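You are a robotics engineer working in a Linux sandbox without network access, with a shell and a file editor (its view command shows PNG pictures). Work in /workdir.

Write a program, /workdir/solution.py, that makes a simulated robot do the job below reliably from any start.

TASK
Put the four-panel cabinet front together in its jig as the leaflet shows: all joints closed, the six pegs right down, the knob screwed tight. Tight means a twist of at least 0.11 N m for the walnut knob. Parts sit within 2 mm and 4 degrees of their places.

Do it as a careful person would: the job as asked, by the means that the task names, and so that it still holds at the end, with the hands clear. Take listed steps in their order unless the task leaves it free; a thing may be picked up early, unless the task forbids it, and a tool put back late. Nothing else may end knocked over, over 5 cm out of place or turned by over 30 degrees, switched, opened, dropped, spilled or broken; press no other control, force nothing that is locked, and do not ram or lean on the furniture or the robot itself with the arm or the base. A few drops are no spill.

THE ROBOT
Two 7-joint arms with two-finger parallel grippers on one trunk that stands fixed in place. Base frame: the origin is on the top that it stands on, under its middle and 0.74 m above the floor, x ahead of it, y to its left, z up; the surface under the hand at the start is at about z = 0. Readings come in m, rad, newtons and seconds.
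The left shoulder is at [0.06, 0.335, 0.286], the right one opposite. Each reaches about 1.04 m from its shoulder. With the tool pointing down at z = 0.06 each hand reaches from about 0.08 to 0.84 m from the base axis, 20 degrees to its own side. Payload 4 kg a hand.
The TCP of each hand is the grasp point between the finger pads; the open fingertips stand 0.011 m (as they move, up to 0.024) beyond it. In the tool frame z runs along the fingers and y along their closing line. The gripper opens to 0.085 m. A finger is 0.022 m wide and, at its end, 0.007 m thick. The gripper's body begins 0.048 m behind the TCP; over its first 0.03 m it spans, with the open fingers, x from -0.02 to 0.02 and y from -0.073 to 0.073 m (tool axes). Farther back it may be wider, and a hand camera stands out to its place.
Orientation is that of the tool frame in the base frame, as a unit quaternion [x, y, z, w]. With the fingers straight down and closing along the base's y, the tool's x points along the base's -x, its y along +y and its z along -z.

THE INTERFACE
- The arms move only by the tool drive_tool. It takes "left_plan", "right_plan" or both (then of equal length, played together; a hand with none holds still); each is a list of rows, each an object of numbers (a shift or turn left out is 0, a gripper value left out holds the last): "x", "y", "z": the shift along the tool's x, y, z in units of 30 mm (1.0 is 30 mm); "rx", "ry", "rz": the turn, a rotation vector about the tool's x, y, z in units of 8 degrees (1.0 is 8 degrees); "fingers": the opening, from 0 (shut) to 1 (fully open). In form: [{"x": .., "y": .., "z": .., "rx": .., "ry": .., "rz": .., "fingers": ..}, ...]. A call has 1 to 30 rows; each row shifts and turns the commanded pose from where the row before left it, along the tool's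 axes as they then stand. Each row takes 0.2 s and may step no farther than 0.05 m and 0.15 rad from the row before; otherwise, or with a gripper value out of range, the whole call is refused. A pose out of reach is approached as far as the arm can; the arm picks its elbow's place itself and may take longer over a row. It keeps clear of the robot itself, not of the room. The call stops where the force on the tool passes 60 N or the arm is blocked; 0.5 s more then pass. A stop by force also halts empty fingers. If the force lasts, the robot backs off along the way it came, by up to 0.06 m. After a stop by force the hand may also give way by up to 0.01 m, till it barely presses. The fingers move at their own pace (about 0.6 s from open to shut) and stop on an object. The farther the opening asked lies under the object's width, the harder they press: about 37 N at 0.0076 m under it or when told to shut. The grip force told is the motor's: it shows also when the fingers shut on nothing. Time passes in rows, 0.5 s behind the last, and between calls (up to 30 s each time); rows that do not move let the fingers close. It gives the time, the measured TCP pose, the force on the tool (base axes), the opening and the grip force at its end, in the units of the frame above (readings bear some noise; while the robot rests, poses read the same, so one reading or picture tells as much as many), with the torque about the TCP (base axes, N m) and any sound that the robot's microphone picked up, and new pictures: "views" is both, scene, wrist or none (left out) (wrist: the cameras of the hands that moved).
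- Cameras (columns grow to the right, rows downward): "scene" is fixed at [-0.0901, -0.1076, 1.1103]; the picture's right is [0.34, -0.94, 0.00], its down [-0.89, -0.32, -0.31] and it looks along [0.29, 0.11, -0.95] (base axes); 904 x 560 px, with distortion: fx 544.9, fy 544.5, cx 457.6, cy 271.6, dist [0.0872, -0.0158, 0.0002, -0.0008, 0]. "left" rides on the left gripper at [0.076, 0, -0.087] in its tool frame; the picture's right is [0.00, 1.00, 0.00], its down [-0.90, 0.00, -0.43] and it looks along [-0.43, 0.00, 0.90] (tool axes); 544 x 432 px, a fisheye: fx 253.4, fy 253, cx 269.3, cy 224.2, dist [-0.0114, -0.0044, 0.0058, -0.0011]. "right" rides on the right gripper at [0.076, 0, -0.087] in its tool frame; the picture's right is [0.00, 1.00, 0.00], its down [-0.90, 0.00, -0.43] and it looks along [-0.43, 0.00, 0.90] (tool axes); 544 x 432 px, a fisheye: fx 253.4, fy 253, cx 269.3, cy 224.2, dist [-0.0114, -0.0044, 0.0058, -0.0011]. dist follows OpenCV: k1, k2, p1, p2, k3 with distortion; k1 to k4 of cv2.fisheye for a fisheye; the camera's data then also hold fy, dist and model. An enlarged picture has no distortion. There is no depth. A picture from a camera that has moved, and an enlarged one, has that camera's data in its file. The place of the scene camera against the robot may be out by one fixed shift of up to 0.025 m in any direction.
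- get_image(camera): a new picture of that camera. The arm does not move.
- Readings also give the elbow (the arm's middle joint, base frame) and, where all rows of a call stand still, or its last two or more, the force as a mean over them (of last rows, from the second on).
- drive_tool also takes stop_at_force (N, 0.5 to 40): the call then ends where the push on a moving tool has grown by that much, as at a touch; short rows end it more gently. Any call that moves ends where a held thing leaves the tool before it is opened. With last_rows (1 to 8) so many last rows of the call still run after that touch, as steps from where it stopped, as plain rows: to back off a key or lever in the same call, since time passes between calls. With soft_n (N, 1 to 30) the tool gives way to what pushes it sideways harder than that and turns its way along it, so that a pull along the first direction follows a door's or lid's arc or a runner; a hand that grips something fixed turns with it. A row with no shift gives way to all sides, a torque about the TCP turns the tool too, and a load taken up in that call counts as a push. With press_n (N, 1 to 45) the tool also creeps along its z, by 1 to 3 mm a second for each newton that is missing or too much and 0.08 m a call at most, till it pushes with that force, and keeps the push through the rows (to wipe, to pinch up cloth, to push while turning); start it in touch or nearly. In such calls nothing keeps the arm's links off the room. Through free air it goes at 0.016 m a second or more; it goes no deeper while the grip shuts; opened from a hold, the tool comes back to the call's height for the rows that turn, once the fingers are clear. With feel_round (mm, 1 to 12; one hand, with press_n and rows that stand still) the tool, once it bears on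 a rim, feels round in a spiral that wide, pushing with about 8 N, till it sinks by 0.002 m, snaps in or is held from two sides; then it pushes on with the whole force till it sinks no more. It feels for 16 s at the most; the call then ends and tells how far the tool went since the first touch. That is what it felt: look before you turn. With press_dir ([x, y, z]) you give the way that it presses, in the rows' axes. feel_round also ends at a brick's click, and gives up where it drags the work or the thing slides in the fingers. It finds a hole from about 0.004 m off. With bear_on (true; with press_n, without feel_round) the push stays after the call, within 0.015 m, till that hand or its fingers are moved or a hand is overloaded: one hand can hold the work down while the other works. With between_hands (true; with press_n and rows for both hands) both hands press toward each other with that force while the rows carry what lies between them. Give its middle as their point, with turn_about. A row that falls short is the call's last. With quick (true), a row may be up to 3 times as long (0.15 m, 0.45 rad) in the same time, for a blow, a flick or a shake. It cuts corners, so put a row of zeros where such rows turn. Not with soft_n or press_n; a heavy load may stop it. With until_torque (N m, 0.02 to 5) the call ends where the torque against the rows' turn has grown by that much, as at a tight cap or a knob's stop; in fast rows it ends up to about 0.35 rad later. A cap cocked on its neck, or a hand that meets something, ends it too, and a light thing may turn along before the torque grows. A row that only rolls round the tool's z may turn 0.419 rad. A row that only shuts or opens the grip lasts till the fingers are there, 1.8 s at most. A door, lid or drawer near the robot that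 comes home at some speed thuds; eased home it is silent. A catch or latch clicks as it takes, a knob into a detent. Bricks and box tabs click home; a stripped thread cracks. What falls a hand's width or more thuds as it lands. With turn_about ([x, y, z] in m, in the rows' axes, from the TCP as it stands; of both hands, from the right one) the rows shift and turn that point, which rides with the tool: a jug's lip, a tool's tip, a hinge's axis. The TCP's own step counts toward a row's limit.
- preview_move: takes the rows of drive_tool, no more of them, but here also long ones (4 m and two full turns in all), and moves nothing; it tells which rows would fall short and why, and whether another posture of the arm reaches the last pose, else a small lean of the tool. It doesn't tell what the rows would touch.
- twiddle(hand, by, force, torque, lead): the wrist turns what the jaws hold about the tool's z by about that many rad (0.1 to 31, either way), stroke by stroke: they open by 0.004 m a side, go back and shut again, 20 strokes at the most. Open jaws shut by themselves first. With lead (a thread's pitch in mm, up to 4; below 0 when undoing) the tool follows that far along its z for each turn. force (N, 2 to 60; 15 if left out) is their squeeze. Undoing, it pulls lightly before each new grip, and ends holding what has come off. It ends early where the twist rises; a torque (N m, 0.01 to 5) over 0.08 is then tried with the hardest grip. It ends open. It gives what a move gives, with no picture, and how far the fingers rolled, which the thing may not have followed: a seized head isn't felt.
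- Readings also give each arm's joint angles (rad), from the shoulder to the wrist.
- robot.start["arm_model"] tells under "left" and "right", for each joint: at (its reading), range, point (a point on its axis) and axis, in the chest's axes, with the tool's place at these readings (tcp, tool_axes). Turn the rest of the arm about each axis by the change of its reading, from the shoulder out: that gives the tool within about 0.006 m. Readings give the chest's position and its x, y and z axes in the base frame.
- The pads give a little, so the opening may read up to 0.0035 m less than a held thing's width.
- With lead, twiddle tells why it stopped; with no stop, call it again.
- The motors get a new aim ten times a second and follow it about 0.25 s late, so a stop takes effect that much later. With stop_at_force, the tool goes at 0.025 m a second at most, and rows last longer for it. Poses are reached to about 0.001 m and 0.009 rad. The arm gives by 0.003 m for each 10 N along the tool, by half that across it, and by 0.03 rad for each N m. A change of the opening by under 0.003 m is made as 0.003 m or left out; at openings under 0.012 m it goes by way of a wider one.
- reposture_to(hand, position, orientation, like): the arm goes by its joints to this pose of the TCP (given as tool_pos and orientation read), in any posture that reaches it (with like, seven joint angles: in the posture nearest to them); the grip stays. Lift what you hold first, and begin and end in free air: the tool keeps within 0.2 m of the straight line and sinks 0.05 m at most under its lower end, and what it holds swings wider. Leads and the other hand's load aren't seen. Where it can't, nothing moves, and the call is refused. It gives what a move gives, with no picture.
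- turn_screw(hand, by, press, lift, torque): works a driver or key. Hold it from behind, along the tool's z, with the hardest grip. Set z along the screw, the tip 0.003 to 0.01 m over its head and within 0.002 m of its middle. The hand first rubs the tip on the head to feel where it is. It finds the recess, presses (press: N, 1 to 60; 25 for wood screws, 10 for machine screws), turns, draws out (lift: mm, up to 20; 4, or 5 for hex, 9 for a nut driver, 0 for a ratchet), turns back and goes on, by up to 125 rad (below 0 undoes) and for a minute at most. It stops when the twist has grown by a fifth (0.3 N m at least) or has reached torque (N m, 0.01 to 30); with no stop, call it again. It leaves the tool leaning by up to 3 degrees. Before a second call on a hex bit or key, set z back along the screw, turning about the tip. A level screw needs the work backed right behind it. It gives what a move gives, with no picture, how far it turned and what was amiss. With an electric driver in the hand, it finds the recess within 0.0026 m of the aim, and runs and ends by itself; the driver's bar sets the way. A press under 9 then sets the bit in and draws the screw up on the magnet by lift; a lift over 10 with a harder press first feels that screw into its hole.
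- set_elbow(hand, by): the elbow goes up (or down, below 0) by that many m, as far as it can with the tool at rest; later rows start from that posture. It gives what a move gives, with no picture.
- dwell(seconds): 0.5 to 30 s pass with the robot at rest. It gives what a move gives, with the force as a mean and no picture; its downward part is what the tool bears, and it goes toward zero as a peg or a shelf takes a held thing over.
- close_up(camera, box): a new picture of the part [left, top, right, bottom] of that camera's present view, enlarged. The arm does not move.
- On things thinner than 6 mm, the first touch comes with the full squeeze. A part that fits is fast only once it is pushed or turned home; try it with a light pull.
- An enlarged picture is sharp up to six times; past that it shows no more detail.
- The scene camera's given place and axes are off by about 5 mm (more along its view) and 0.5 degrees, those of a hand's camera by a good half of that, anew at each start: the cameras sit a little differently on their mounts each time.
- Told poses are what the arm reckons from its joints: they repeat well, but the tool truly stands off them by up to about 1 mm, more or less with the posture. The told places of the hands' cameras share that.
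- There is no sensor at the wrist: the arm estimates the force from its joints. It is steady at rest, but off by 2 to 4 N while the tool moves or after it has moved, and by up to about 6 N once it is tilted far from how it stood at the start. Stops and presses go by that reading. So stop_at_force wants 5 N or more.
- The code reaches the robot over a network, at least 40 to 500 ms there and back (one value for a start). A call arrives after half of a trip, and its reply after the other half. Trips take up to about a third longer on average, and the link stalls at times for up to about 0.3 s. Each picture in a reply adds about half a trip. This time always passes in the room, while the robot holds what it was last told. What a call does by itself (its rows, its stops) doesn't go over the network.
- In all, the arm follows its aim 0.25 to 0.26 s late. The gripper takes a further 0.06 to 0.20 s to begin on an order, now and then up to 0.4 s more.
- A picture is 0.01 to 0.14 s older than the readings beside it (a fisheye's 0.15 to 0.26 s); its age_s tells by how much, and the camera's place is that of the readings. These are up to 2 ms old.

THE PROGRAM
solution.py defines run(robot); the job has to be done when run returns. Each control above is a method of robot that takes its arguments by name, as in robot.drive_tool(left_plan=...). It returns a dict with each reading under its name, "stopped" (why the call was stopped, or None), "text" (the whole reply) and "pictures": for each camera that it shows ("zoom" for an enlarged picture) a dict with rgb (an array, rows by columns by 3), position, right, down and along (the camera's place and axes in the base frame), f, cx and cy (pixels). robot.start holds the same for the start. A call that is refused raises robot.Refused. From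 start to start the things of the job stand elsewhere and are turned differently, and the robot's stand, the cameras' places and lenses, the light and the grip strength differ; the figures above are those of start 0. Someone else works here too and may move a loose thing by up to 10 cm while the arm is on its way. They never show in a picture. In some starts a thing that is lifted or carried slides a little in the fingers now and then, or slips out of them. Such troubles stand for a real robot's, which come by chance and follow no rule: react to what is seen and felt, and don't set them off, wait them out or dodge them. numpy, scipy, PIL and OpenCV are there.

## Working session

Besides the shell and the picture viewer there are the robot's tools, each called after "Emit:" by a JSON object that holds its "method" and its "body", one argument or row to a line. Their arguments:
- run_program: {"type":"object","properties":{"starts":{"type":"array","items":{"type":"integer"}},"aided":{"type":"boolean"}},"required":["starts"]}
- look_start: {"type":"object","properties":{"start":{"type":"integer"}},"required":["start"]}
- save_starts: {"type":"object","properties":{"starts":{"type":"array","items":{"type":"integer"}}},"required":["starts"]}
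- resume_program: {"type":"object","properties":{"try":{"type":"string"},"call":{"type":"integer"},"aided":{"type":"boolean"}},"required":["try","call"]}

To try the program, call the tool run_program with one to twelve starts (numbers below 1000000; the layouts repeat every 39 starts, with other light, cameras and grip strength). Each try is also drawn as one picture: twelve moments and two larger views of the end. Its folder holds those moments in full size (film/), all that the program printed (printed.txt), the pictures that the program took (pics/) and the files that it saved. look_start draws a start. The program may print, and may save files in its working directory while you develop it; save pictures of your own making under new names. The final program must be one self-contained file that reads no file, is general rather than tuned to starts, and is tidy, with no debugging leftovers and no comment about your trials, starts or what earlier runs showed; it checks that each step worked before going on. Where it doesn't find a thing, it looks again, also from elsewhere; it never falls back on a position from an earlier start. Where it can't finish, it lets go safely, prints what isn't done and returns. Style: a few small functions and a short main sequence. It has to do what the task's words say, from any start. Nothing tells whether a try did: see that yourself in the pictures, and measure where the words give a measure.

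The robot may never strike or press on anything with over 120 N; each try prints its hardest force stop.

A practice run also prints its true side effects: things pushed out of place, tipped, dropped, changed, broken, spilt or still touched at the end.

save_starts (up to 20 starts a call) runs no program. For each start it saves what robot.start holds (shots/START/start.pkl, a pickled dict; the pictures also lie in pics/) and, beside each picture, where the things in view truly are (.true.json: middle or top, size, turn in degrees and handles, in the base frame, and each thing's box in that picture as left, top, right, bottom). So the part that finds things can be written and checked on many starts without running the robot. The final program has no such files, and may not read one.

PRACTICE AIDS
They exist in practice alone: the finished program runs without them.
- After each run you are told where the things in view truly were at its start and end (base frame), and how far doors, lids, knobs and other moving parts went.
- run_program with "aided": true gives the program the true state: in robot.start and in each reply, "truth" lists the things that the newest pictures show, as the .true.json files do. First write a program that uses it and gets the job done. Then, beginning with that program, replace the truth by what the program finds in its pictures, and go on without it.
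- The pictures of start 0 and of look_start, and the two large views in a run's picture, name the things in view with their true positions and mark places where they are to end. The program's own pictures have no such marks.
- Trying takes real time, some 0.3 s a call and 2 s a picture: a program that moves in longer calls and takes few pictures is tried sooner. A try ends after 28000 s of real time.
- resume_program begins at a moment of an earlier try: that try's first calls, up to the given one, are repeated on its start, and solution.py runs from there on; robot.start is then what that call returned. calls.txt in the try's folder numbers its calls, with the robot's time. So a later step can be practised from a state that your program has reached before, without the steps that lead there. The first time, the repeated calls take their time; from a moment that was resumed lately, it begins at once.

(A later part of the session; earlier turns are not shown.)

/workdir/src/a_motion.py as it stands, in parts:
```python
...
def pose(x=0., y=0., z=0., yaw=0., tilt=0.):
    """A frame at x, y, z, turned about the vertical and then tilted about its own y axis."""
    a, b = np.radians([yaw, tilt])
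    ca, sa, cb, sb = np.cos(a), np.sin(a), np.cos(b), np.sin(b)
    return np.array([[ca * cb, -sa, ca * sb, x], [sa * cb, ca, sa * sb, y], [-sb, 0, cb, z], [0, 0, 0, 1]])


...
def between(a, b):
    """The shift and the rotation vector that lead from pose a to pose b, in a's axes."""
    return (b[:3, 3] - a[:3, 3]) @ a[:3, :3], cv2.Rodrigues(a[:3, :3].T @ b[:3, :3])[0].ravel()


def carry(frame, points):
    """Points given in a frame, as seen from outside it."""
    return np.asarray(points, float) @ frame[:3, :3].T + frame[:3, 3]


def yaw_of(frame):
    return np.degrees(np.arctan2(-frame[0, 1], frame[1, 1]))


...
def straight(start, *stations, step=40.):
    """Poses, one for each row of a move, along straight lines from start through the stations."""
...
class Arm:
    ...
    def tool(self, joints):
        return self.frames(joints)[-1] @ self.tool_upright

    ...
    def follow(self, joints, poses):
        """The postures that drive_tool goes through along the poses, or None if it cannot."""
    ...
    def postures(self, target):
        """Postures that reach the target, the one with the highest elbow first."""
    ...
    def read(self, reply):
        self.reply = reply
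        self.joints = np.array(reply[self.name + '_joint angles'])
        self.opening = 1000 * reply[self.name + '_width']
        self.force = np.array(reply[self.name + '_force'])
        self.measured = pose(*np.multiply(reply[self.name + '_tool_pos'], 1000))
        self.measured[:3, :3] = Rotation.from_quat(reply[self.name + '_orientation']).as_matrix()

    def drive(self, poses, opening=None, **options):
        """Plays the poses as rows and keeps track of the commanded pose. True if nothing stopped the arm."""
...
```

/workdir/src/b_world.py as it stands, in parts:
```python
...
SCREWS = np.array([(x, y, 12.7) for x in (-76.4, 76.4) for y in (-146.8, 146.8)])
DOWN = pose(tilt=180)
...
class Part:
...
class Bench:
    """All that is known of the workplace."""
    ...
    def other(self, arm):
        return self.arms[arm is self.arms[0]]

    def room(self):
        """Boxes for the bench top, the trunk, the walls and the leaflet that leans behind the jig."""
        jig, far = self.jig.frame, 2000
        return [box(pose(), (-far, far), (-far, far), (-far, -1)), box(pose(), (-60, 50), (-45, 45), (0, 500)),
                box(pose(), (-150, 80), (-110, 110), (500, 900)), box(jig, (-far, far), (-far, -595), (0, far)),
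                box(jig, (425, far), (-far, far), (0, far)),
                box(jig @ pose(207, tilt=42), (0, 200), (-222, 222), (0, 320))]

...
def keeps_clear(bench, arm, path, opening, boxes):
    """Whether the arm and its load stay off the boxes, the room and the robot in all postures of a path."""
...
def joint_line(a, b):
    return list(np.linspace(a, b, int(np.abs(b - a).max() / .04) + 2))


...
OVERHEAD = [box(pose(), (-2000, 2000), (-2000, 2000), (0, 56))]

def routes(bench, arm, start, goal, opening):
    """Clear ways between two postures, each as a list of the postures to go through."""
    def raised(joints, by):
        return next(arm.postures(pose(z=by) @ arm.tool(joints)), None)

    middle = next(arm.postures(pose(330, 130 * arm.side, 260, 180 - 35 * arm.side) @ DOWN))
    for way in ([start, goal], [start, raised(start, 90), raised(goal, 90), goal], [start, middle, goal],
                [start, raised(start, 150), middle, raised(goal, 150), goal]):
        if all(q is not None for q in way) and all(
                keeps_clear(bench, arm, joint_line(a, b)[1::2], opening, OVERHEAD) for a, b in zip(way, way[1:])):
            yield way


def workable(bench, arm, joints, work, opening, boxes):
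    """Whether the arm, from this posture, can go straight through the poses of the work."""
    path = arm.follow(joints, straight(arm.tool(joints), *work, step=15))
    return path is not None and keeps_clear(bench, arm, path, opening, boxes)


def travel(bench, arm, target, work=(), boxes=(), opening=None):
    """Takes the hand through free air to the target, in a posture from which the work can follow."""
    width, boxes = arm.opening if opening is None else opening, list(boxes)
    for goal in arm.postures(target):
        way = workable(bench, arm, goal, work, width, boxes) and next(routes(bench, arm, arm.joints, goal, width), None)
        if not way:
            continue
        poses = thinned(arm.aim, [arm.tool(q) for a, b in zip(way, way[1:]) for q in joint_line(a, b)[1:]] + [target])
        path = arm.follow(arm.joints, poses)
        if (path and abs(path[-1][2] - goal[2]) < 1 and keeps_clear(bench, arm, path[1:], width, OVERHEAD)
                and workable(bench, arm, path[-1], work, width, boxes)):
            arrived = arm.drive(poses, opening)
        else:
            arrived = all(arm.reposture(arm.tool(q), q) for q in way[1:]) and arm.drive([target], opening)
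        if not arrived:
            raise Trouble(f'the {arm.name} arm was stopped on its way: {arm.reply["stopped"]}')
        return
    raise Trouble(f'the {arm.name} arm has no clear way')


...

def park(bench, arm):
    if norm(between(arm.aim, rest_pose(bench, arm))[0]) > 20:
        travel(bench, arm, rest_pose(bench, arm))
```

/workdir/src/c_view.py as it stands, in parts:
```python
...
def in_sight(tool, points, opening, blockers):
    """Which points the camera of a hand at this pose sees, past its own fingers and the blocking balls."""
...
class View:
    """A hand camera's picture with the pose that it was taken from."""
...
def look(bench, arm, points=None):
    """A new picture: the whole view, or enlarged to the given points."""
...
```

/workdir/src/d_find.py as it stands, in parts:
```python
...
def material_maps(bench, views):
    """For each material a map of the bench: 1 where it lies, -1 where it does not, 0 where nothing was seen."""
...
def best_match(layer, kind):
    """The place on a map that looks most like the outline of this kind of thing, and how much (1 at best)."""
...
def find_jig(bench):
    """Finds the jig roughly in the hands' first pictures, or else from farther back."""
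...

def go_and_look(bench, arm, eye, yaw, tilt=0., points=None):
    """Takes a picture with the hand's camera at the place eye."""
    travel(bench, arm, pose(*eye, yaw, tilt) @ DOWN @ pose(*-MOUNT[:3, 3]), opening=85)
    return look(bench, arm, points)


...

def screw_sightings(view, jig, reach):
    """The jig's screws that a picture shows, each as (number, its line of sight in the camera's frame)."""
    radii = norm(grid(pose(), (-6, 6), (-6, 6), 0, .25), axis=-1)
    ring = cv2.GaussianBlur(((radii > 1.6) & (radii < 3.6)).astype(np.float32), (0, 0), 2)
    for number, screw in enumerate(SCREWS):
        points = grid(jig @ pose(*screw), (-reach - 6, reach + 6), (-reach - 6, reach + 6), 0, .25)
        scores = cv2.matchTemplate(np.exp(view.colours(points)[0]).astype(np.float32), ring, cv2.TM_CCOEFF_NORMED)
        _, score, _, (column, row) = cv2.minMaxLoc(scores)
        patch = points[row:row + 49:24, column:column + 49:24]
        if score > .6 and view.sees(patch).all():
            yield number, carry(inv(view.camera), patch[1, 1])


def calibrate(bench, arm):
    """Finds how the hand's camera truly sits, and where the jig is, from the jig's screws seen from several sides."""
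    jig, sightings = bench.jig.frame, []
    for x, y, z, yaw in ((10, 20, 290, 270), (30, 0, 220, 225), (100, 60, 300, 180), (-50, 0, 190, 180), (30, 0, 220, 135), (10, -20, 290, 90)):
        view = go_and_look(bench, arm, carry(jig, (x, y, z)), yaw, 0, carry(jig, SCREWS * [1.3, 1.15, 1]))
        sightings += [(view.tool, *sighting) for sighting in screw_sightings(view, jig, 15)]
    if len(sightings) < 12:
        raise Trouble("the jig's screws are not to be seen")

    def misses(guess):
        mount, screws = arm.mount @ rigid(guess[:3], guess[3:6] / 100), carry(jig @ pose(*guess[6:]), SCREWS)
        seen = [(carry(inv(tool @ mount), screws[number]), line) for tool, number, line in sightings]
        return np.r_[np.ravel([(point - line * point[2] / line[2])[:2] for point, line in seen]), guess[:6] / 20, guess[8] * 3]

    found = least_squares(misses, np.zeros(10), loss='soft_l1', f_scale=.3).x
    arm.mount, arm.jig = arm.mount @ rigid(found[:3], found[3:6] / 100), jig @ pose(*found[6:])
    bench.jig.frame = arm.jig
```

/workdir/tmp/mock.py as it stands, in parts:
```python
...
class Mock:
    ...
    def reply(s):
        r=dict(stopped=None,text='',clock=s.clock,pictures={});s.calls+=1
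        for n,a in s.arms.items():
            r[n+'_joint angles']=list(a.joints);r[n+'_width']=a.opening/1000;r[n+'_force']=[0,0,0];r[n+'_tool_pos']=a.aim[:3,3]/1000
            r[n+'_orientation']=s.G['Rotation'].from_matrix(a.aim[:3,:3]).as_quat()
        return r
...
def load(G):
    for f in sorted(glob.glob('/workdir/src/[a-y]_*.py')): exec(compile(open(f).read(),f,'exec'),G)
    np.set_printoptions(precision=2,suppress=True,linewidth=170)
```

View /workdir/tmp/a.jpg

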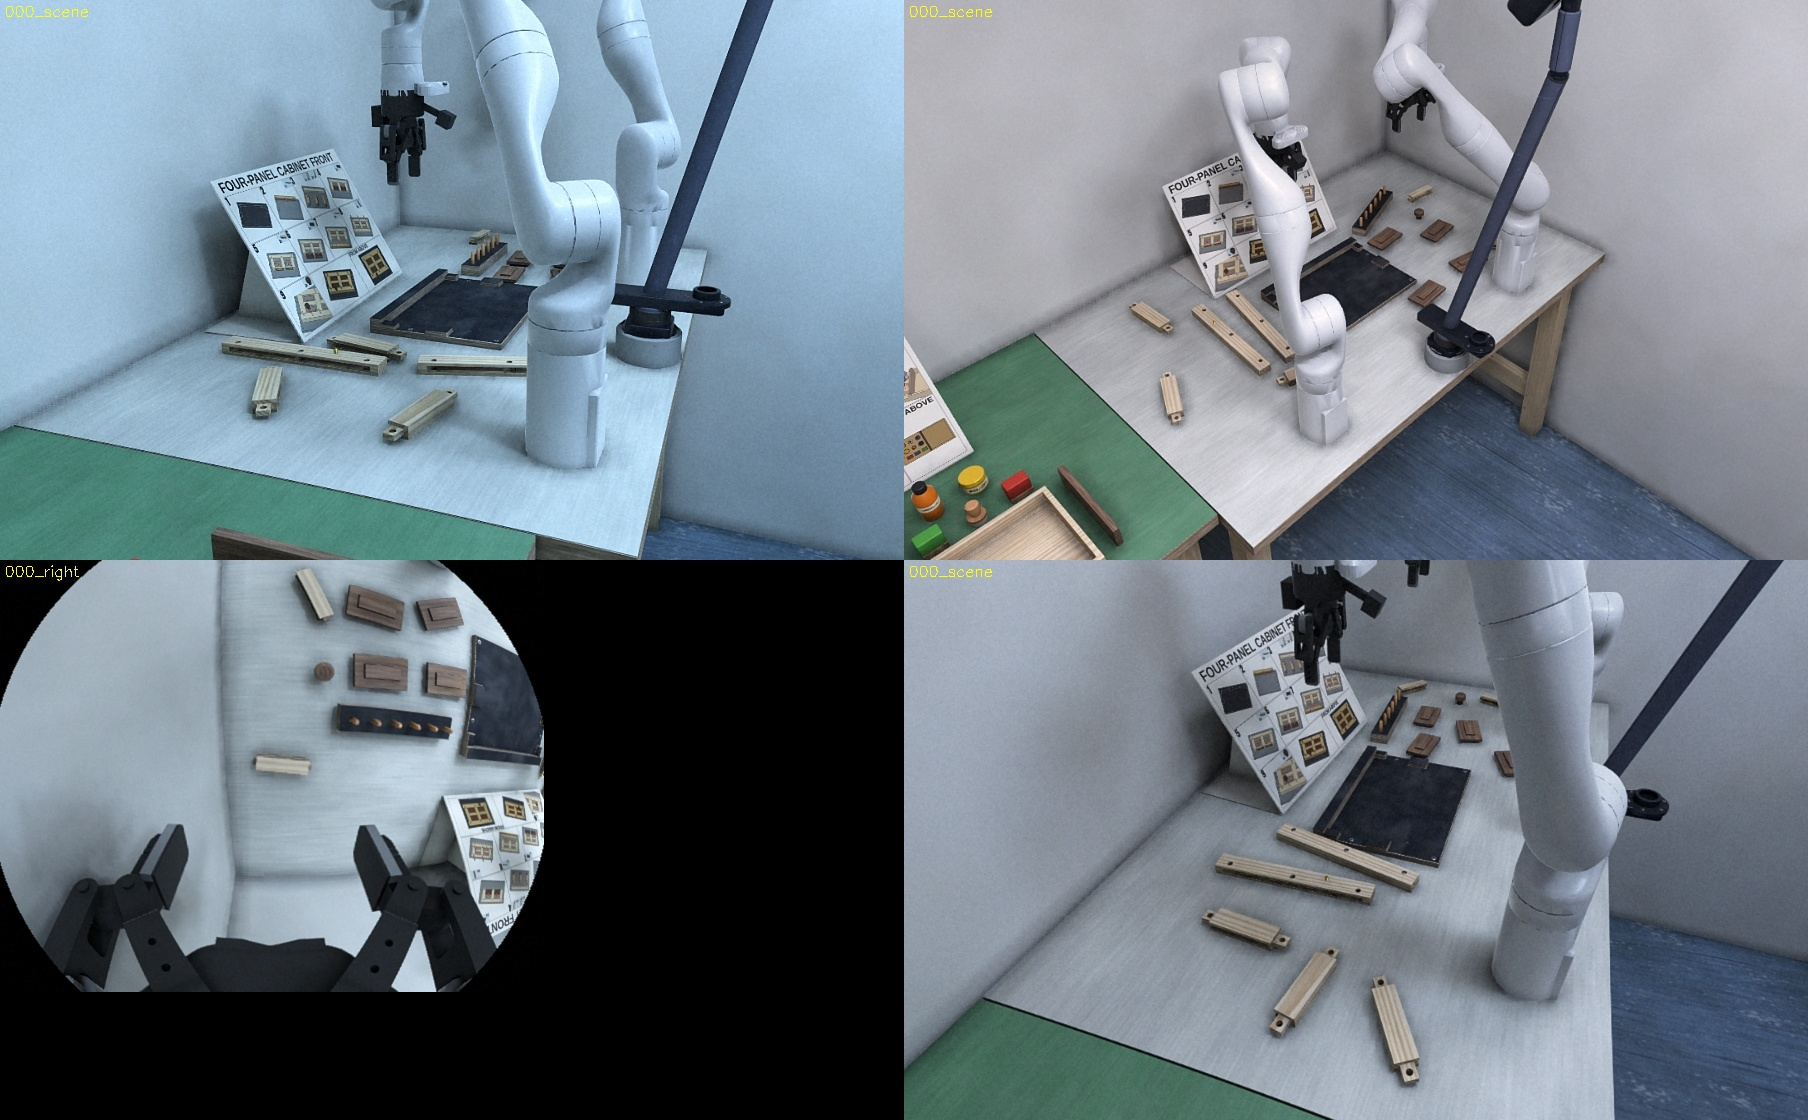

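```bash
cd /workdir && python3 - <<'E'
s=open('src/b_world.py').read()
s=s.replace('''box(pose(), (-60, 50), (-45, 45), (0, 500)),
                box(pose(), (-150, 80), (-110, 110), (500, 900)), box(jig, (-far, far), (-far, -595), (0, far)),''','''box(pose(), (-110, 46), (-46, 46), (0, 120)),
                box(pose(tilt=-15), (-200, 30), (-60, 60), (150, 1000)), box(jig, (-far, far), (-far, -598), (0, far)),''')
a=s.index('def routes');b=s.index('def workable')
s=s[:a]+'''def routes(bench, arm, start, goal, opening):
    """Clear ways between two postures, each as a list of the postures to go through, the most direct first."""
    def raised(joints, by):
        return next(arm.postures(pose(z=by) @ arm.tool(joints)), joints)

    def ways():
        yield [start, goal]
        yield [start, raised(start, 90), raised(goal, 90), goal]
        for swing in np.random.default_rng(0).normal(size=(60, 7)) * np.linspace(.15, .6, 60)[:, None]:
            yield [start, np.clip((start + goal) / 2 + swing - [0, .2, 0, .1, 0, 0, 0], *arm.limits.T), goal]

    for way in ways():
        if all(keeps_clear(bench, arm, joint_line(a, b)[1::2], opening, OVERHEAD) for a, b in zip(way, way[1:])):
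            yield way


'''+s[b:]
s=s.replace('''def park(bench, arm):
''','''def park(bench, arm):
    if not keeps_clear(bench, arm, [arm.joints], arm.opening, []):
        arm.drive(straight(arm.aim, pose(y=-40 * arm.side, z=20) @ arm.aim))
''')
open('src/b_world.py','w').write(s)
s=open('src/d_find.py').read()
a=s.index('def go_and_look');b=s.index('def screw_sightings')
s=s[:a]+'''def looks(bench, arm, stations, points=None):
    """Pictures with the hand's camera at each of the stations (x, y, z, yaw) that it can get to."""
    for x, y, z, yaw in stations:
        poses = [pose(x, y, z + up, yaw) @ DOWN @ pose(*-MOUNT[:3, 3]) for up in (0, 60)]
        target = next((p for p in poses if reachable(bench, arm, p)), None)
        if target is not None:
            travel(bench, arm, target, opening=85)
            yield look(bench, arm, points)


def survey(bench, arm, shift=0.):
    """Pictures of the arm's half of the bench."""
    stations = [(x + shift, bench.jig.frame[1, 3] + arm.side * (out + shift), 370, 180) for x, out in ((610, 340), (440, 360), (300, 360), (260, 60))]
    return list(looks(bench, arm, stations))


'''+s[b:]
s=s.replace('''    for x, y, z, yaw in ((10, 20, 290, 270), (30, 0, 220, 225), (100, 60, 300, 180), (-50, 0, 190, 180), (30, 0, 220, 135), (10, -20, 290, 90)):
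        view = go_and_look(bench, arm, carry(jig, (x, y, z)), yaw, 0, carry(jig, SCREWS * [1.3, 1.15, 1]))
''','''    stations = ((0, 0, 200, 180), (30, 30, 220, 135), (10, 20, 290, 90), (110, -60, 300, 180), (30, -30, 220, 225), (10, -20, 290, 270))
    stations = [(*carry(jig, (x, y * arm.side, z)), yaw * arm.side) for x, y, z, yaw in stations]
    for view in looks(bench, arm, stations, carry(jig, SCREWS * [1.3, 1.15, 1])):
''')
open('src/d_find.py','w').write(s)
s=open('src/b_world.py').read()
s=s.replace('''def travel(''','''def reachable(bench, arm, target, work=(), boxes=(), opening=85.):
    return any(workable(bench, arm, joints, work, opening, list(boxes)) for joints in arm.postures(target))


def travel(''')
open('src/b_world.py','w').write(s)
E
cat > tmp/t4.py <<'E'
import sys;sys.path.insert(0,'tmp');from mock import *
load(globals())
VERB=0
screw_sightings=lambda view,jig,reach:[(i,carry(inv(view.camera),carry(jig,p))) for i,p in enumerate(SCREWS) if in_sight(view.tool,carry(jig,p),85,view.blockers)]
J=pickle.load(open('tmp/jigs.pkl','rb'))
for s in range(39):
    t=time.time();robot=Mock(s,globals());bench=Bench(robot,[Arm(robot,n) for n in('left','right')])
    f=J[s]=pose(313,round(J[s][1,3]/50)*50);bench.jig=Part('jig',f)
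    try:
        for a in bench.arms[::-1]:
            park(bench,bench.other(a));park(bench,a) if not keeps_clear(bench, a, [a.joints], a.opening, []) else 0;survey(bench,a);calibrate(bench,a)
    except Trouble as e: print(e,a.aim[:3,3])
    print(s,f[:2,3],round(robot.clock),robot.pics,robot.rep,round(robot.reptime),round(time.time()-t,1))
pickle.dump(J,open('tmp/jigs.pkl','wb'))
E
python3 tmp/t4.py
```

```text
0 [313.  50.] 78 20 2 14 0.3
1 [313.   0.] 76 20 2 13 0.3
2 [ 313. -100.] 73 20 1 6 0.3
3 [313. 100.] 72 20 1 7 0.3
4 [ 313. -100.] 75 20 1 8 0.3
5 [313.   0.] 82 20 3 24 0.3
6 [313.   0.] 79 20 2 14 0.3
7 [313.   0.] 79 20 2 14 0.3
8 [313. 100.] 86 20 3 27 0.3
9 [ 313. -100.] 73 20 1 7 0.3
10 [313.   0.] 82 20 2 16 0.3
11 [313. 100.] 72 20 1 7 0.3
12 [313. 100.] 72 20 1 6 0.3
13 [313.   0.] 80 20 2 15 0.3
14 [313.   0.] 82 20 3 24 0.3
15 [313. -50.] 78 20 2 13 0.3
16 [ 313. -200.] 72 20 1 6 0.3
17 [313. 100.] 75 20 1 10 0.3
18 [313.   0.] 76 20 2 13 0.3
19 [313. 100.] 67 20 0 0 0.3
20 [ 313. -100.] 71 20 1 7 0.3
21 [313.   0.] 82 20 3 24 0.3
22 [ 313. -200.] 73 20 1 6 0.3
23 [313.   0.] 72 20 1 7 0.3
24 [313.   0.] 81 20 2 14 0.3
25 [313.   0.] 80 20 2 14 0.3
26 [313.   0.] 82 20 3 24 0.3
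27 [313.   0.] 81 20 2 15 0.3
28 [313.   0.] 79 20 2 13 0.3
29 [313. 100.] 73 20 1 8 0.3
30 [313.   0.] 82 20 2 15 0.3
31 [313. 100.] 75 20 1 10 0.3
32 [313. -50.] 82 20 3 24 0.3
33 [313.   0.] 83 20 3 25 0.3
34 [313. -50.] 84 20 3 24 0.3
35 [313.  50.] 81 20 2 14 0.3
36 [313.   0.] 78 20 2 13 0.3
37 [313.   0.] 77 20 2 14 0.3
38 [313.   0.] 82 20 3 23 0.3
```

```bash
cd /workdir && cat > dev_log.py <<'E'


# ================= DEV ONLY =================
import pickle, time, traceback
np.set_printoptions(precision=2, suppress=True, linewidth=200)
VIEWS = []
_view_init, _drive, _reposture = View.__init__, Arm.drive, Arm.reposture
CLOCK = [0]
def _vi(self, bench, arm, picture):
    _view_init(self, bench, arm, picture)
    import inspect
    self.tag = '/'.join(f.function for f in inspect.stack()[1:7])
    self.n = len(VIEWS)
    rec = dict(arm=arm.name, picture=picture, tool=self.tool, camera=self.camera, opening=self.opening, blockers=self.blockers, tag=self.tag,
               clock=arm.reply['clock'], jig=None if bench.jig is None else bench.jig.frame.copy(), parts=[(p.kind, p.name, p.frame.copy()) for p in bench.parts])
    VIEWS.append(1)
    with open('views.pkl', 'ab') as f: pickle.dump(rec, f)
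View.__init__ = _vi
def _dr(self, poses, opening=None, **k):
    lim = self.limits; self.limits = lim + [-1, 1]
    pred = self.follow(self.joints, poses); self.limits = lim
    t0 = self.reply['clock']
    ok = _drive(self, poses, opening, **k)
    sh, tu = between(poses[-1], self.measured)
    print(f"  {self.reply['clock']:6.1f} {self.name[0]} rows {len(poses):2d} to {poses[-1][:3, 3].round(1)} err {poses[-1][:3, :3] @ sh} {(poses[-1][:3, :3] @ tu * 1000).round()} q {self.joints} dq {np.abs(pred[-1] - self.joints).max() if pred else -1:.2f} w {self.opening:.1f} F {self.force} {k or ''} {(self.reply['stopped'] or '')[:90]}")
    return ok
Arm.drive = _dr
def _rp(self, target, joints):
    q0 = self.joints
    ok = _reposture(self, target, joints)
    print(f"  {self.reply['clock']:6.1f} {self.name[0]} REPOSTURE {q0} -> {joints} got {self.joints} {self.reply['stopped'] or ''}")
    return ok
Arm.reposture = _rp
E
cat > dev_x.py <<'E'
def run(robot):
    bench = Bench(robot, [Arm(robot, n) for n in ('left', 'right')])
    bench.jig = find_jig(bench); print('jig', bench.jig.frame[:2, 3])
    views = []
    for a in bench.arms[::-1]:
        park(bench, bench.other(a))
        if not keeps_clear(bench, a, [a.joints], a.opening, []): park(bench, a)
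        views += survey(bench, a)
        if a.side < 0:
            s, bench.jig.frame = best_match(material_maps(bench, views)['dark'], 'jig'); print('jig', s, bench.jig.frame[:2, 3])
        calibrate(bench, a)
        print('CAL', a.name, between(MOUNT, a.mount)[0], between(MOUNT, a.mount)[1] * 1000, a.jig[:3, 3], yaw_of(a.jig))
    print(robot.preview_move(left_plan=[dict(x=3, z=3), dict(y=-20), dict(z=20)]))
E
cat > mk.sh <<'E'
#!/bin/bash
# mk.sh [dev files...]
cd /workdir; cat src/*.py "$@" > solution.py; python3 -m py_compile solution.py && wc -l solution.py; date
E
chmod +x mk.sh; ./mk.sh dev_log.py dev_x.py
```

```text
620 solution.py
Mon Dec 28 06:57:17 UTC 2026
```

Emit:
{"method": "run_program", "body": {
  "starts": [2,14,16,33],
  "aided": true
}}

```text
start 2: the program ran to its end; ended at 74 s after 46 calls; force stops 0; side effects: none; picture: runs/007_start2/film.png
truly, at the start (base frame, m): plain stile middle [0.187, 0.136, 0.01], turned -163.0 degrees; knob stile middle [0.504, 0.203, 0.014], turned -179.0 degrees; end rail middle [0.485, 0.326, 0.01], turned -152.0 degrees; double-grooved rail middle [0.426, 0.141, 0.01], turned -99.0 degrees; end rail middle [0.251, 0.321, 0.01], turned -12.0 degrees; muntin bar middle [0.487, -0.605, 0.01], turned -96.0 degrees; raised panel middle [0.326, -0.323, 0.01], turned -87.0 degrees; raised panel middle [0.207, -0.34, 0.01], turned -68.0 degrees; muntin bar middle [0.22, -0.562, 0.01], turned 24.0 degrees; raised panel middle [0.333, -0.455, 0.01], turned -87.0 degrees; raised panel middle [0.228, -0.466, 0.01], turned -98.0 degrees; draw peg middle [0.409, -0.329, 0.029], turned -90.0 degrees; draw peg middle [0.409, -0.364, 0.029], turned -90.0 degrees; draw peg middle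 [0.409, -0.399, 0.029], turned -90.0 degrees; draw peg middle [0.409, -0.434, 0.029], turned -90.0 degrees; draw peg middle [0.409, -0.469, 0.029], turned -90.0 degrees
truly, at the end (base frame, m): plain stile middle [0.187, 0.136, 0.01], turned -163.0 degrees; knob stile middle [0.504, 0.203, 0.014], turned -179.0 degrees; end rail middle [0.485, 0.326, 0.01], turned -152.0 degrees; double-grooved rail middle [0.426, 0.141, 0.01], turned -99.0 degrees; end rail middle [0.251, 0.321, 0.01], turned -12.0 degrees; muntin bar middle [0.487, -0.605, 0.01], turned -96.0 degrees; raised panel middle [0.326, -0.323, 0.01], turned -87.0 degrees; raised panel middle [0.207, -0.34, 0.01], turned -68.0 degrees; muntin bar middle [0.22, -0.562, 0.01], turned 24.0 degrees; raised panel middle [0.333, -0.455, 0.01], turned -87.0 degrees; raised panel middle [0.228, -0.466, 0.01], turned -98.0 degrees; draw peg middle [0.409, -0.329, 0.029], turned -90.0 degrees; draw peg middle [0.409, -0.364, 0.029], turned -90.0 degrees; draw peg middle [0.409, -0.399, 0.029], turned -90.0 degrees; draw peg middle [0.409, -0.434, 0.029], turned -90.0 degrees; draw peg middle [0.409, -0.469, 0.029], turned -90.0 degrees
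another posture of the arm reaches the last pose)", 'left hand would fall short': "row 2, 3 (row 2: the arm would meet the robot's body; short by 0.279 m and 0.0 rad; another posture of the arm reaches the last pose)", 'truth': [{'name': 'plain stile', 'centre': [0.187, 0.136, 0.01], 'size': [0.276, 0.032, 0.02], 'yaw': -163.0, 'tilt': 0, 'foot_top_z': [0.0, 0.02]}, {'name': 'knob stile', 'centre': [0.504, 0.203, 0.014], 'size': [0.276, 0.032, 0.028], 'yaw': -179.0, 'tilt': 0, 'foot_top_z': [0.0, 0.028]}, {'name': 'end rail', 'centre': [0.485, 0.326, 0.01], 'size': [0.032, 0.146, 0.02], 'yaw': -152.0, 'tilt': 0, 'foot_top_z': [0.0, 0.02]}, {'name': 'double-grooved rail', 'centre': [0.426, 0.141, 0.01], 'size': [0.032, 0.146, 0.02], 'yaw': -99.0, 'tilt': 0, 'foot_top_z': [0.0, 0.02]}, {'name': 'end rail', 'centre': [0.251, 0.321, 0.01], 'size': [0.032, 0.146, 0.02], 'yaw': -12.0, 'tilt': 0, 'foot_top_z': [0.0, 0.02]}, {'name': 'muntin bar', 'centre': [0.487, -0.605, 0.01], 'size': [0.093, 0.022, 0.02], 'yaw': -96.0, 'tilt': 0, 'foot_top_z': [0.0, 0.02]}, {'name': 'raised panel', 'centre': [0.326, -0.323, 0.01], 'size': [0.093, 0.053, 0.019], 'yaw': -87.0, 'tilt': 0, 'foot_top_z': [0.0, 0.019]}, {'name': 'raised panel', 'centre': [0.207, -0.34, 0.01], 'size': [0.093, 0.053, 0.019], 'yaw': -68.0, 'tilt': 0, 'foot_top_z': [0.0, 0.019]}, {'name': 'muntin bar', 'centre': [0.22, -0.562, 0.01], 'size': [0.093, 0.022, 0.02], 'yaw': 24.0, 'tilt': 0, 'foot_top_z': [0.0, 0.02]}, {'name': 'raised panel', 'centre': [0.333, -0.455, 0.01], 'size': [0.093, 0.053, 0.019], 'yaw': -87.0, 'tilt': 0, 'foot_top_z': [0.0, 0.019]}, {'name': 'raised panel', 'centre': [0.228, -0.466, 0.01], 'size': [0.093, 0.053, 0.019], 'yaw': -98.0, 'tilt': 0, 'foot_top_z': [0.0, 0.019]}, {'name': 'draw peg', 'centre':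 [0.409, -0.329, 0.029], 'size': [0.008, 0.008, 0.042], 'yaw': -90.0, 'tilt': 0, 'foot_top_z': [0.008, 0.05]}, {'name': 'draw peg', 'centre': [0.409, -0.364, 0.029], 'size': [0.008, 0.008, 0.042], 'yaw': -90.0, 'tilt': 0, 'foot_top_z': [0.008, 0.05]}, {'name': 'draw peg', 'centre': [0.409, -0.399, 0.029], 'size': [0.008, 0.008, 0.042], 'yaw': -90.0, 'tilt': 0, 'foot_top_z': [0.008, 0.05]}, {'name': 'draw peg', 'centre': [0.409, -0.434, 0.029], 'size': [0.008, 0.008, 0.042], 'yaw': -90.0, 'tilt': 0, 'foot_top_z': [0.008, 0.05]}, {'name': 'draw peg', 'centre': [0.409, -0.469, 0.029], 'size': [0.008, 0.008, 0.042], 'yaw': -90.0, 'tilt': 0, 'foot_top_z': [0.008, 0.05]}], 'pictures': {}}

start 14: the program ran to its end; ended at 82 s after 47 calls; force stops 0; side effects: none; picture: runs/007_start14/film.png
truly, at the start (base frame, m): plain stile middle [0.381, 0.228, 0.01], turned -9.0 degrees; knob stile middle [0.395, 0.307, 0.014], turned -4.0 degrees; end rail middle [0.586, 0.391, 0.01], turned -86.0 degrees; double-grooved rail middle [0.339, 0.503, 0.01], turned -116.0 degrees; end rail middle [0.188, 0.25, 0.01], turned 163.0 degrees; muntin bar middle [0.481, -0.467, 0.01], turned 86.0 degrees; raised panel middle [0.404, -0.231, 0.01], turned -84.0 degrees; raised panel middle [0.172, -0.134, 0.01], turned -85.0 degrees; muntin bar middle [0.17, -0.419, 0.01], turned 45.0 degrees; raised panel middle [0.326, -0.357, 0.01], turned -83.0 degrees; raised panel middle [0.179, -0.308, 0.01], turned -100.0 degrees; draw peg middle [0.481, -0.217, 0.029], turned -69.0 degrees; draw peg middle [0.494, -0.249, 0.029], turned -69.0 degrees; draw peg middle [0.507, -0.282, 0.029], turned -69.0 degrees; draw peg middle [0.519, -0.314, 0.029], turned -69.0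 degrees; draw peg middle [0.532, -0.347, 0.029], turned -69.0 degrees
truly, at the end (base frame, m): plain stile middle [0.381, 0.228, 0.01], turned -9.0 degrees; knob stile middle [0.395, 0.307, 0.014], turned -4.0 degrees; end rail middle [0.586, 0.391, 0.01], turned -86.0 degrees; double-grooved rail middle [0.339, 0.503, 0.01], turned -116.0 degrees; end rail middle [0.188, 0.25, 0.01], turned 163.0 degrees; muntin bar middle [0.481, -0.467, 0.01], turned 86.0 degrees; raised panel middle [0.404, -0.231, 0.01], turned -84.0 degrees; raised panel middle [0.172, -0.134, 0.01], turned -85.0 degrees; muntin bar middle [0.17, -0.419, 0.01], turned 45.0 degrees; raised panel middle [0.326, -0.357, 0.01], turned -83.0 degrees; raised panel middle [0.179, -0.308, 0.01], turned -100.0 degrees; draw peg middle [0.481, -0.217, 0.029], turned -69.0 degrees; draw peg middle [0.494, -0.249, 0.029], turned -69.0 degrees; draw peg middle [0.507, -0.282, 0.029], turned -69.0 degrees; draw peg middle [0.519, -0.314, 0.029], turned -69.0 degrees; draw peg middle [0.532, -0.347, 0.029], turned -69.0 degrees
ad; another posture of the arm reaches the last pose)", 'left hand would fall short': "row 2, 3 (row 2: the arm would meet the robot's body; short by 0.359 m and 0.0 rad; another posture of the arm reaches the last pose)", 'truth': [{'name': 'plain stile', 'centre': [0.381, 0.228, 0.01], 'size': [0.276, 0.032, 0.02], 'yaw': -9.0, 'tilt': 0, 'foot_top_z': [0.0, 0.02]}, {'name': 'knob stile', 'centre': [0.395, 0.307, 0.014], 'size': [0.276, 0.032, 0.028], 'yaw': -4.0, 'tilt': 0, 'foot_top_z': [0.0, 0.028]}, {'name': 'end rail', 'centre': [0.586, 0.391, 0.01], 'size': [0.032, 0.146, 0.02], 'yaw': -86.0, 'tilt': 0, 'foot_top_z': [0.0, 0.02]}, {'name': 'double-grooved rail', 'centre':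 [0.339, 0.503, 0.01], 'size': [0.032, 0.146, 0.02], 'yaw': -116.0, 'tilt': 0, 'foot_top_z': [0.0, 0.02]}, {'name': 'end rail', 'centre': [0.188, 0.25, 0.01], 'size': [0.032, 0.146, 0.02], 'yaw': 163.0, 'tilt': 0, 'foot_top_z': [0.0, 0.02]}, {'name': 'muntin bar', 'centre': [0.481, -0.467, 0.01], 'size': [0.093, 0.022, 0.02], 'yaw': 86.0, 'tilt': 0, 'foot_top_z': [0.0, 0.02]}, {'name': 'raised panel', 'centre': [0.404, -0.231, 0.01], 'size': [0.093, 0.053, 0.019], 'yaw': -84.0, 'tilt': 0, 'foot_top_z': [0.0, 0.019]}, {'name': 'raised panel', 'centre': [0.172, -0.134, 0.01], 'size': [0.093, 0.053, 0.019], 'yaw': -85.0, 'tilt': 0, 'foot_top_z': [0.0, 0.019]}, {'name': 'muntin bar', 'centre': [0.17, -0.419, 0.01], 'size': [0.093, 0.022, 0.02], 'yaw': 45.0, 'tilt': 0, 'foot_top_z': [0.0, 0.02]}, {'name': 'raised panel', 'centre': [0.326, -0.357, 0.01], 'size': [0.093, 0.053, 0.019], 'yaw': -83.0, 'tilt': 0, 'foot_top_z': [0.0, 0.019]}, {'name': 'raised panel', 'centre': [0.179, -0.308, 0.01], 'size': [0.093, 0.053, 0.019], 'yaw': -100.0, 'tilt': 0, 'foot_top_z': [0.0, 0.019]}, {'name': 'draw peg', 'centre': [0.481, -0.217, 0.029], 'size': [0.008, 0.008, 0.042], 'yaw': -69.0, 'tilt': 0, 'foot_top_z': [0.008, 0.05]}, {'name': 'draw peg', 'centre': [0.494, -0.249, 0.029], 'size': [0.008, 0.008, 0.042], 'yaw': -69.0, 'tilt': 0, 'foot_top_z': [0.008, 0.05]}, {'name': 'draw peg', 'centre': [0.507, -0.282, 0.029], 'size': [0.008, 0.008, 0.042], 'yaw': -69.0, 'tilt': 0, 'foot_top_z': [0.008, 0.05]}, {'name': 'draw peg', 'centre': [0.519, -0.314, 0.029], 'size': [0.008, 0.008, 0.042], 'yaw': -69.0, 'tilt': 0, 'foot_top_z': [0.008, 0.05]}, {'name': 'draw peg', 'centre': [0.532, -0.347, 0.029], 'size': [0.008, 0.008, 0.042], 'yaw': -69.0, 'tilt': 0, 'foot_top_z': [0.008, 0.05]}], 'pictures':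 {}}

start 16: the program ran to its end; ended at 66 s after 44 calls; force stops 0; side effects: none; picture: runs/007_start16/film.png
truly, at the start (base frame, m): plain stile middle [0.374, 0.014, 0.01], turned -2.0 degrees; knob stile middle [0.372, 0.19, 0.014], turned -103.0 degrees; end rail middle [0.129, -0.061, 0.01], turned 126.0 degrees; double-grooved rail middle [0.607, 0.173, 0.01], turned 130.0 degrees; end rail middle [0.167, 0.2, 0.01], turned 103.0 degrees; muntin bar middle [0.22, -0.649, 0.01], turned -10.0 degrees; raised panel middle [0.331, -0.443, 0.01], turned -80.0 degrees; raised panel middle [0.173, -0.42, 0.01], turned -119.0 degrees; muntin bar middle [0.575, -0.489, 0.01], turned 55.0 degrees; raised panel middle [0.337, -0.563, 0.01], turned -90.0 degrees; raised panel middle [0.232, -0.548, 0.01], turned -90.0 degrees; draw peg middle [0.452, -0.443, 0.029], turned -102.0 degrees; draw peg middle [0.444, -0.477, 0.029], turned -102.0 degrees; draw peg middle [0.436, -0.511, 0.029], turned -102.0 degrees; draw peg middle [0.429, -0.545, 0.029], turned -102.0 degrees; draw peg middle [0.421, -0.58, 0.029], turned -102.0 degrees
truly, at the end (base frame, m): plain stile middle [0.374, 0.014, 0.01], turned -2.0 degrees; knob stile middle [0.372, 0.19, 0.014], turned -103.0 degrees; end rail middle [0.129, -0.061, 0.01], turned 126.0 degrees; double-grooved rail middle [0.607, 0.173, 0.01], turned 130.0 degrees; end rail middle [0.167, 0.2, 0.01], turned 103.0 degrees; muntin bar middle [0.22, -0.649, 0.01], turned -10.0 degrees; raised panel middle [0.331, -0.443, 0.01], turned -80.0 degrees; raised panel middle [0.173, -0.42, 0.01], turned -119.0 degrees; muntin bar middle [0.575, -0.489, 0.01], turned 55.0 degrees; raised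 panel middle [0.337, -0.563, 0.01], turned -90.0 degrees; raised panel middle [0.232, -0.548, 0.01], turned -90.0 degrees; draw peg middle [0.452, -0.443, 0.029], turned -102.0 degrees; draw peg middle [0.444, -0.477, 0.029], turned -102.0 degrees; draw peg middle [0.436, -0.511, 0.029], turned -102.0 degrees; draw peg middle [0.429, -0.545, 0.029], turned -102.0 degrees; draw peg middle [0.421, -0.58, 0.029], turned -102.0 degrees
 no clear posture reaches the last pose from here)", 'left hand would fall short': "row 2, 3 (row 2: the arm would meet the robot's body; short by 0.27 m and 0.0 rad; no clear posture reaches the last pose from here)", 'truth': [{'name': 'plain stile', 'centre': [0.374, 0.014, 0.01], 'size': [0.276, 0.032, 0.02], 'yaw': -2.0, 'tilt': 0, 'foot_top_z': [0.0, 0.02]}, {'name': 'knob stile', 'centre': [0.372, 0.19, 0.014], 'size': [0.276, 0.032, 0.028], 'yaw': -103.0, 'tilt': 0, 'foot_top_z': [0.0, 0.028]}, {'name': 'end rail', 'centre': [0.129, -0.061, 0.01], 'size': [0.032, 0.146, 0.02], 'yaw': 126.0, 'tilt': 0, 'foot_top_z': [0.0, 0.02]}, {'name': 'double-grooved rail', 'centre': [0.607, 0.173, 0.01], 'size': [0.032, 0.146, 0.02], 'yaw': 130.0, 'tilt': 0, 'foot_top_z': [0.0, 0.02]}, {'name': 'end rail', 'centre': [0.167, 0.2, 0.01], 'size': [0.032, 0.146, 0.02], 'yaw': 103.0, 'tilt': 0, 'foot_top_z': [0.0, 0.02]}, {'name': 'muntin bar', 'centre': [0.22, -0.649, 0.01], 'size': [0.093, 0.022, 0.02], 'yaw': -10.0, 'tilt': 0, 'foot_top_z': [0.0, 0.02]}, {'name': 'raised panel', 'centre': [0.331, -0.443, 0.01], 'size': [0.093, 0.053, 0.019], 'yaw': -80.0, 'tilt': 0, 'foot_top_z': [0.0, 0.019]}, {'name': 'raised panel', 'centre': [0.173, -0.42, 0.01], 'size': [0.093, 0.053, 0.019], 'yaw': -119.0, 'tilt': 0, 'foot_top_z': [0.0, 0.019]}, {'name': 'muntin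 bar', 'centre': [0.575, -0.489, 0.01], 'size': [0.093, 0.022, 0.02], 'yaw': 55.0, 'tilt': 0, 'foot_top_z': [0.0, 0.02]}, {'name': 'raised panel', 'centre': [0.337, -0.563, 0.01], 'size': [0.093, 0.053, 0.019], 'yaw': -90.0, 'tilt': 0, 'foot_top_z': [0.0, 0.019]}, {'name': 'raised panel', 'centre': [0.232, -0.548, 0.01], 'size': [0.093, 0.053, 0.019], 'yaw': -90.0, 'tilt': 0, 'foot_top_z': [0.0, 0.019]}, {'name': 'draw peg', 'centre': [0.452, -0.443, 0.029], 'size': [0.008, 0.008, 0.042], 'yaw': -102.0, 'tilt': 0, 'foot_top_z': [0.008, 0.05]}, {'name': 'draw peg', 'centre': [0.444, -0.477, 0.029], 'size': [0.008, 0.008, 0.042], 'yaw': -102.0, 'tilt': 0, 'foot_top_z': [0.008, 0.05]}, {'name': 'draw peg', 'centre': [0.436, -0.511, 0.029], 'size': [0.008, 0.008, 0.042], 'yaw': -102.0, 'tilt': 0, 'foot_top_z': [0.008, 0.05]}, {'name': 'draw peg', 'centre': [0.429, -0.545, 0.029], 'size': [0.008, 0.008, 0.042], 'yaw': -102.0, 'tilt': 0, 'foot_top_z': [0.008, 0.05]}, {'name': 'draw peg', 'centre': [0.421, -0.58, 0.029], 'size': [0.008, 0.008, 0.042], 'yaw': -102.0, 'tilt': 0, 'foot_top_z': [0.008, 0.05]}], 'pictures': {}}

start 33: the program ran to its end; ended at 71 s after 47 calls; force stops 0; side effects: none; picture: runs/007_start33/film.png
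truly, at the start (base frame, m): plain stile middle [0.385, 0.193, 0.01], turned -11.0 degrees; knob stile middle [0.445, 0.274, 0.014], turned -177.0 degrees; end rail middle [0.211, 0.476, 0.01], turned -147.0 degrees; double-grooved rail middle [0.469, 0.397, 0.01], turned -94.0 degrees; end rail middle [0.339, 0.461, 0.01], turned -9.0 degrees; muntin bar middle [0.221, -0.502, 0.01], turned -18.0 degrees; raised panel middle [0.348, -0.228, 0.01], turned -96.0 degrees; raised panel middle [0.147, -0.215, 0.01], turned -68.0 degrees; muntin bar middle [0.453, -0.517, 0.01], turned -132.0 degrees; raised panel middle [0.373, -0.37, 0.01], turned -89.0 degrees; raised panel middle [0.261, -0.327, 0.01], turned -73.0 degrees; draw peg middle [0.454, -0.235, 0.029], turned -88.0 degrees; draw peg middle [0.456, -0.27, 0.029], turned -88.0 degrees; draw peg middle [0.457, -0.305, 0.029], turned -88.0 degrees; draw peg middle [0.458, -0.34, 0.029], turned -88.0 degrees; draw peg middle [0.46, -0.375, 0.029], turned -88.0 degrees
truly, at the end (base frame, m): plain stile middle [0.385, 0.193, 0.01], turned -11.0 degrees; knob stile middle [0.445, 0.274, 0.014], turned -177.0 degrees; end rail middle [0.211, 0.476, 0.01], turned -147.0 degrees; double-grooved rail middle [0.469, 0.397, 0.01], turned -94.0 degrees; end rail middle [0.339, 0.461, 0.01], turned -9.0 degrees; muntin bar middle [0.221, -0.502, 0.01], turned -18.0 degrees; raised panel middle [0.348, -0.228, 0.01], turned -96.0 degrees; raised panel middle [0.147, -0.215, 0.01], turned -68.0 degrees; muntin bar middle [0.453, -0.517, 0.01], turned -132.0 degrees; raised panel middle [0.373, -0.37, 0.01], turned -89.0 degrees; raised panel middle [0.261, -0.327, 0.01], turned -73.0 degrees; draw peg middle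 [0.454, -0.235, 0.029], turned -88.0 degrees; draw peg middle [0.456, -0.27, 0.029], turned -88.0 degrees; draw peg middle [0.457, -0.305, 0.029], turned -88.0 degrees; draw peg middle [0.458, -0.34, 0.029], turned -88.0 degrees; draw peg middle [0.46, -0.375, 0.029], turned -88.0 degrees
; another posture of the arm reaches the last pose)", 'left hand would fall short': "row 2, 3 (row 2: the arm would meet the robot's body; short by 0.359 m and 0.0 rad; another posture of the arm reaches the last pose)", 'truth': [{'name': 'plain stile', 'centre': [0.385, 0.193, 0.01], 'size': [0.276, 0.032, 0.02], 'yaw': -11.0, 'tilt': 0, 'foot_top_z': [0.0, 0.02]}, {'name': 'knob stile', 'centre': [0.445, 0.274, 0.014], 'size': [0.276, 0.032, 0.028], 'yaw': -177.0, 'tilt': 0, 'foot_top_z': [0.0, 0.028]}, {'name': 'end rail', 'centre': [0.211, 0.476, 0.01], 'size': [0.032, 0.146, 0.02], 'yaw': -147.0, 'tilt': 0, 'foot_top_z': [0.0, 0.02]}, {'name': 'double-grooved rail', 'centre': [0.469, 0.397, 0.01], 'size': [0.032, 0.146, 0.02], 'yaw': -94.0, 'tilt': 0, 'foot_top_z': [0.0, 0.02]}, {'name': 'end rail', 'centre': [0.339, 0.461, 0.01], 'size': [0.032, 0.146, 0.02], 'yaw': -9.0, 'tilt': 0, 'foot_top_z': [0.0, 0.02]}, {'name': 'muntin bar', 'centre': [0.221, -0.502, 0.01], 'size': [0.093, 0.022, 0.02], 'yaw': -18.0, 'tilt': 0, 'foot_top_z': [0.0, 0.02]}, {'name': 'raised panel', 'centre': [0.348, -0.228, 0.01], 'size': [0.093, 0.053, 0.019], 'yaw': -96.0, 'tilt': 0, 'foot_top_z': [0.0, 0.019]}, {'name': 'raised panel', 'centre': [0.147, -0.215, 0.01], 'size': [0.093, 0.053, 0.019], 'yaw': -68.0, 'tilt': 0, 'foot_top_z': [0.0, 0.019]}, {'name': 'muntin bar', 'centre': [0.453, -0.517, 0.01], 'size': [0.093, 0.022, 0.02], 'yaw': -132.0, 'tilt': 0, 'foot_top_z': [0.0, 0.02]}, {'name': 'raised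 panel', 'centre': [0.373, -0.37, 0.01], 'size': [0.093, 0.053, 0.019], 'yaw': -89.0, 'tilt': 0, 'foot_top_z': [0.0, 0.019]}, {'name': 'raised panel', 'centre': [0.261, -0.327, 0.01], 'size': [0.093, 0.053, 0.019], 'yaw': -73.0, 'tilt': 0, 'foot_top_z': [0.0, 0.019]}, {'name': 'draw peg', 'centre': [0.454, -0.235, 0.029], 'size': [0.008, 0.008, 0.042], 'yaw': -88.0, 'tilt': 0, 'foot_top_z': [0.008, 0.05]}, {'name': 'draw peg', 'centre': [0.456, -0.27, 0.029], 'size': [0.008, 0.008, 0.042], 'yaw': -88.0, 'tilt': 0, 'foot_top_z': [0.008, 0.05]}, {'name': 'draw peg', 'centre': [0.457, -0.305, 0.029], 'size': [0.008, 0.008, 0.042], 'yaw': -88.0, 'tilt': 0, 'foot_top_z': [0.008, 0.05]}, {'name': 'draw peg', 'centre': [0.458, -0.34, 0.029], 'size': [0.008, 0.008, 0.042], 'yaw': -88.0, 'tilt': 0, 'foot_top_z': [0.008, 0.05]}, {'name': 'draw peg', 'centre': [0.46, -0.375, 0.029], 'size': [0.008, 0.008, 0.042], 'yaw': -88.0, 'tilt': 0, 'foot_top_z': [0.008, 0.05]}], 'pictures': {}}
```

```bash
cd /workdir; ls -lt --time-style=full-iso runs | head
```

```text
total 32
drwxr-xr-x 4 agent agent 4096 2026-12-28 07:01:59.223615059 +0000 007_start14
drwxr-xr-x 4 agent agent 4096 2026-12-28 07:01:49.359614642 +0000 007_start2
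drwxr-xr-x 4 agent agent 4096 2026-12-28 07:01:45.319614472 +0000 007_start33
drwxr-xr-x 4 agent agent 4096 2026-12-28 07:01:34.839614030 +0000 007_start16
drwxr-xr-x 4 agent agent 4096 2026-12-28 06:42:04.711564676 +0000 006_start0
drwxr-xr-x 4 agent agent 4096 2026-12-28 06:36:30.351550573 +0000 005_start0
drwxr-xr-x 4 agent agent 4096 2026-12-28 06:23:09.795516807 +0000 004_start0
drwxr-xr-x 4 agent agent 4096 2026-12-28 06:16:14.963499310 +0000 003_start0
```

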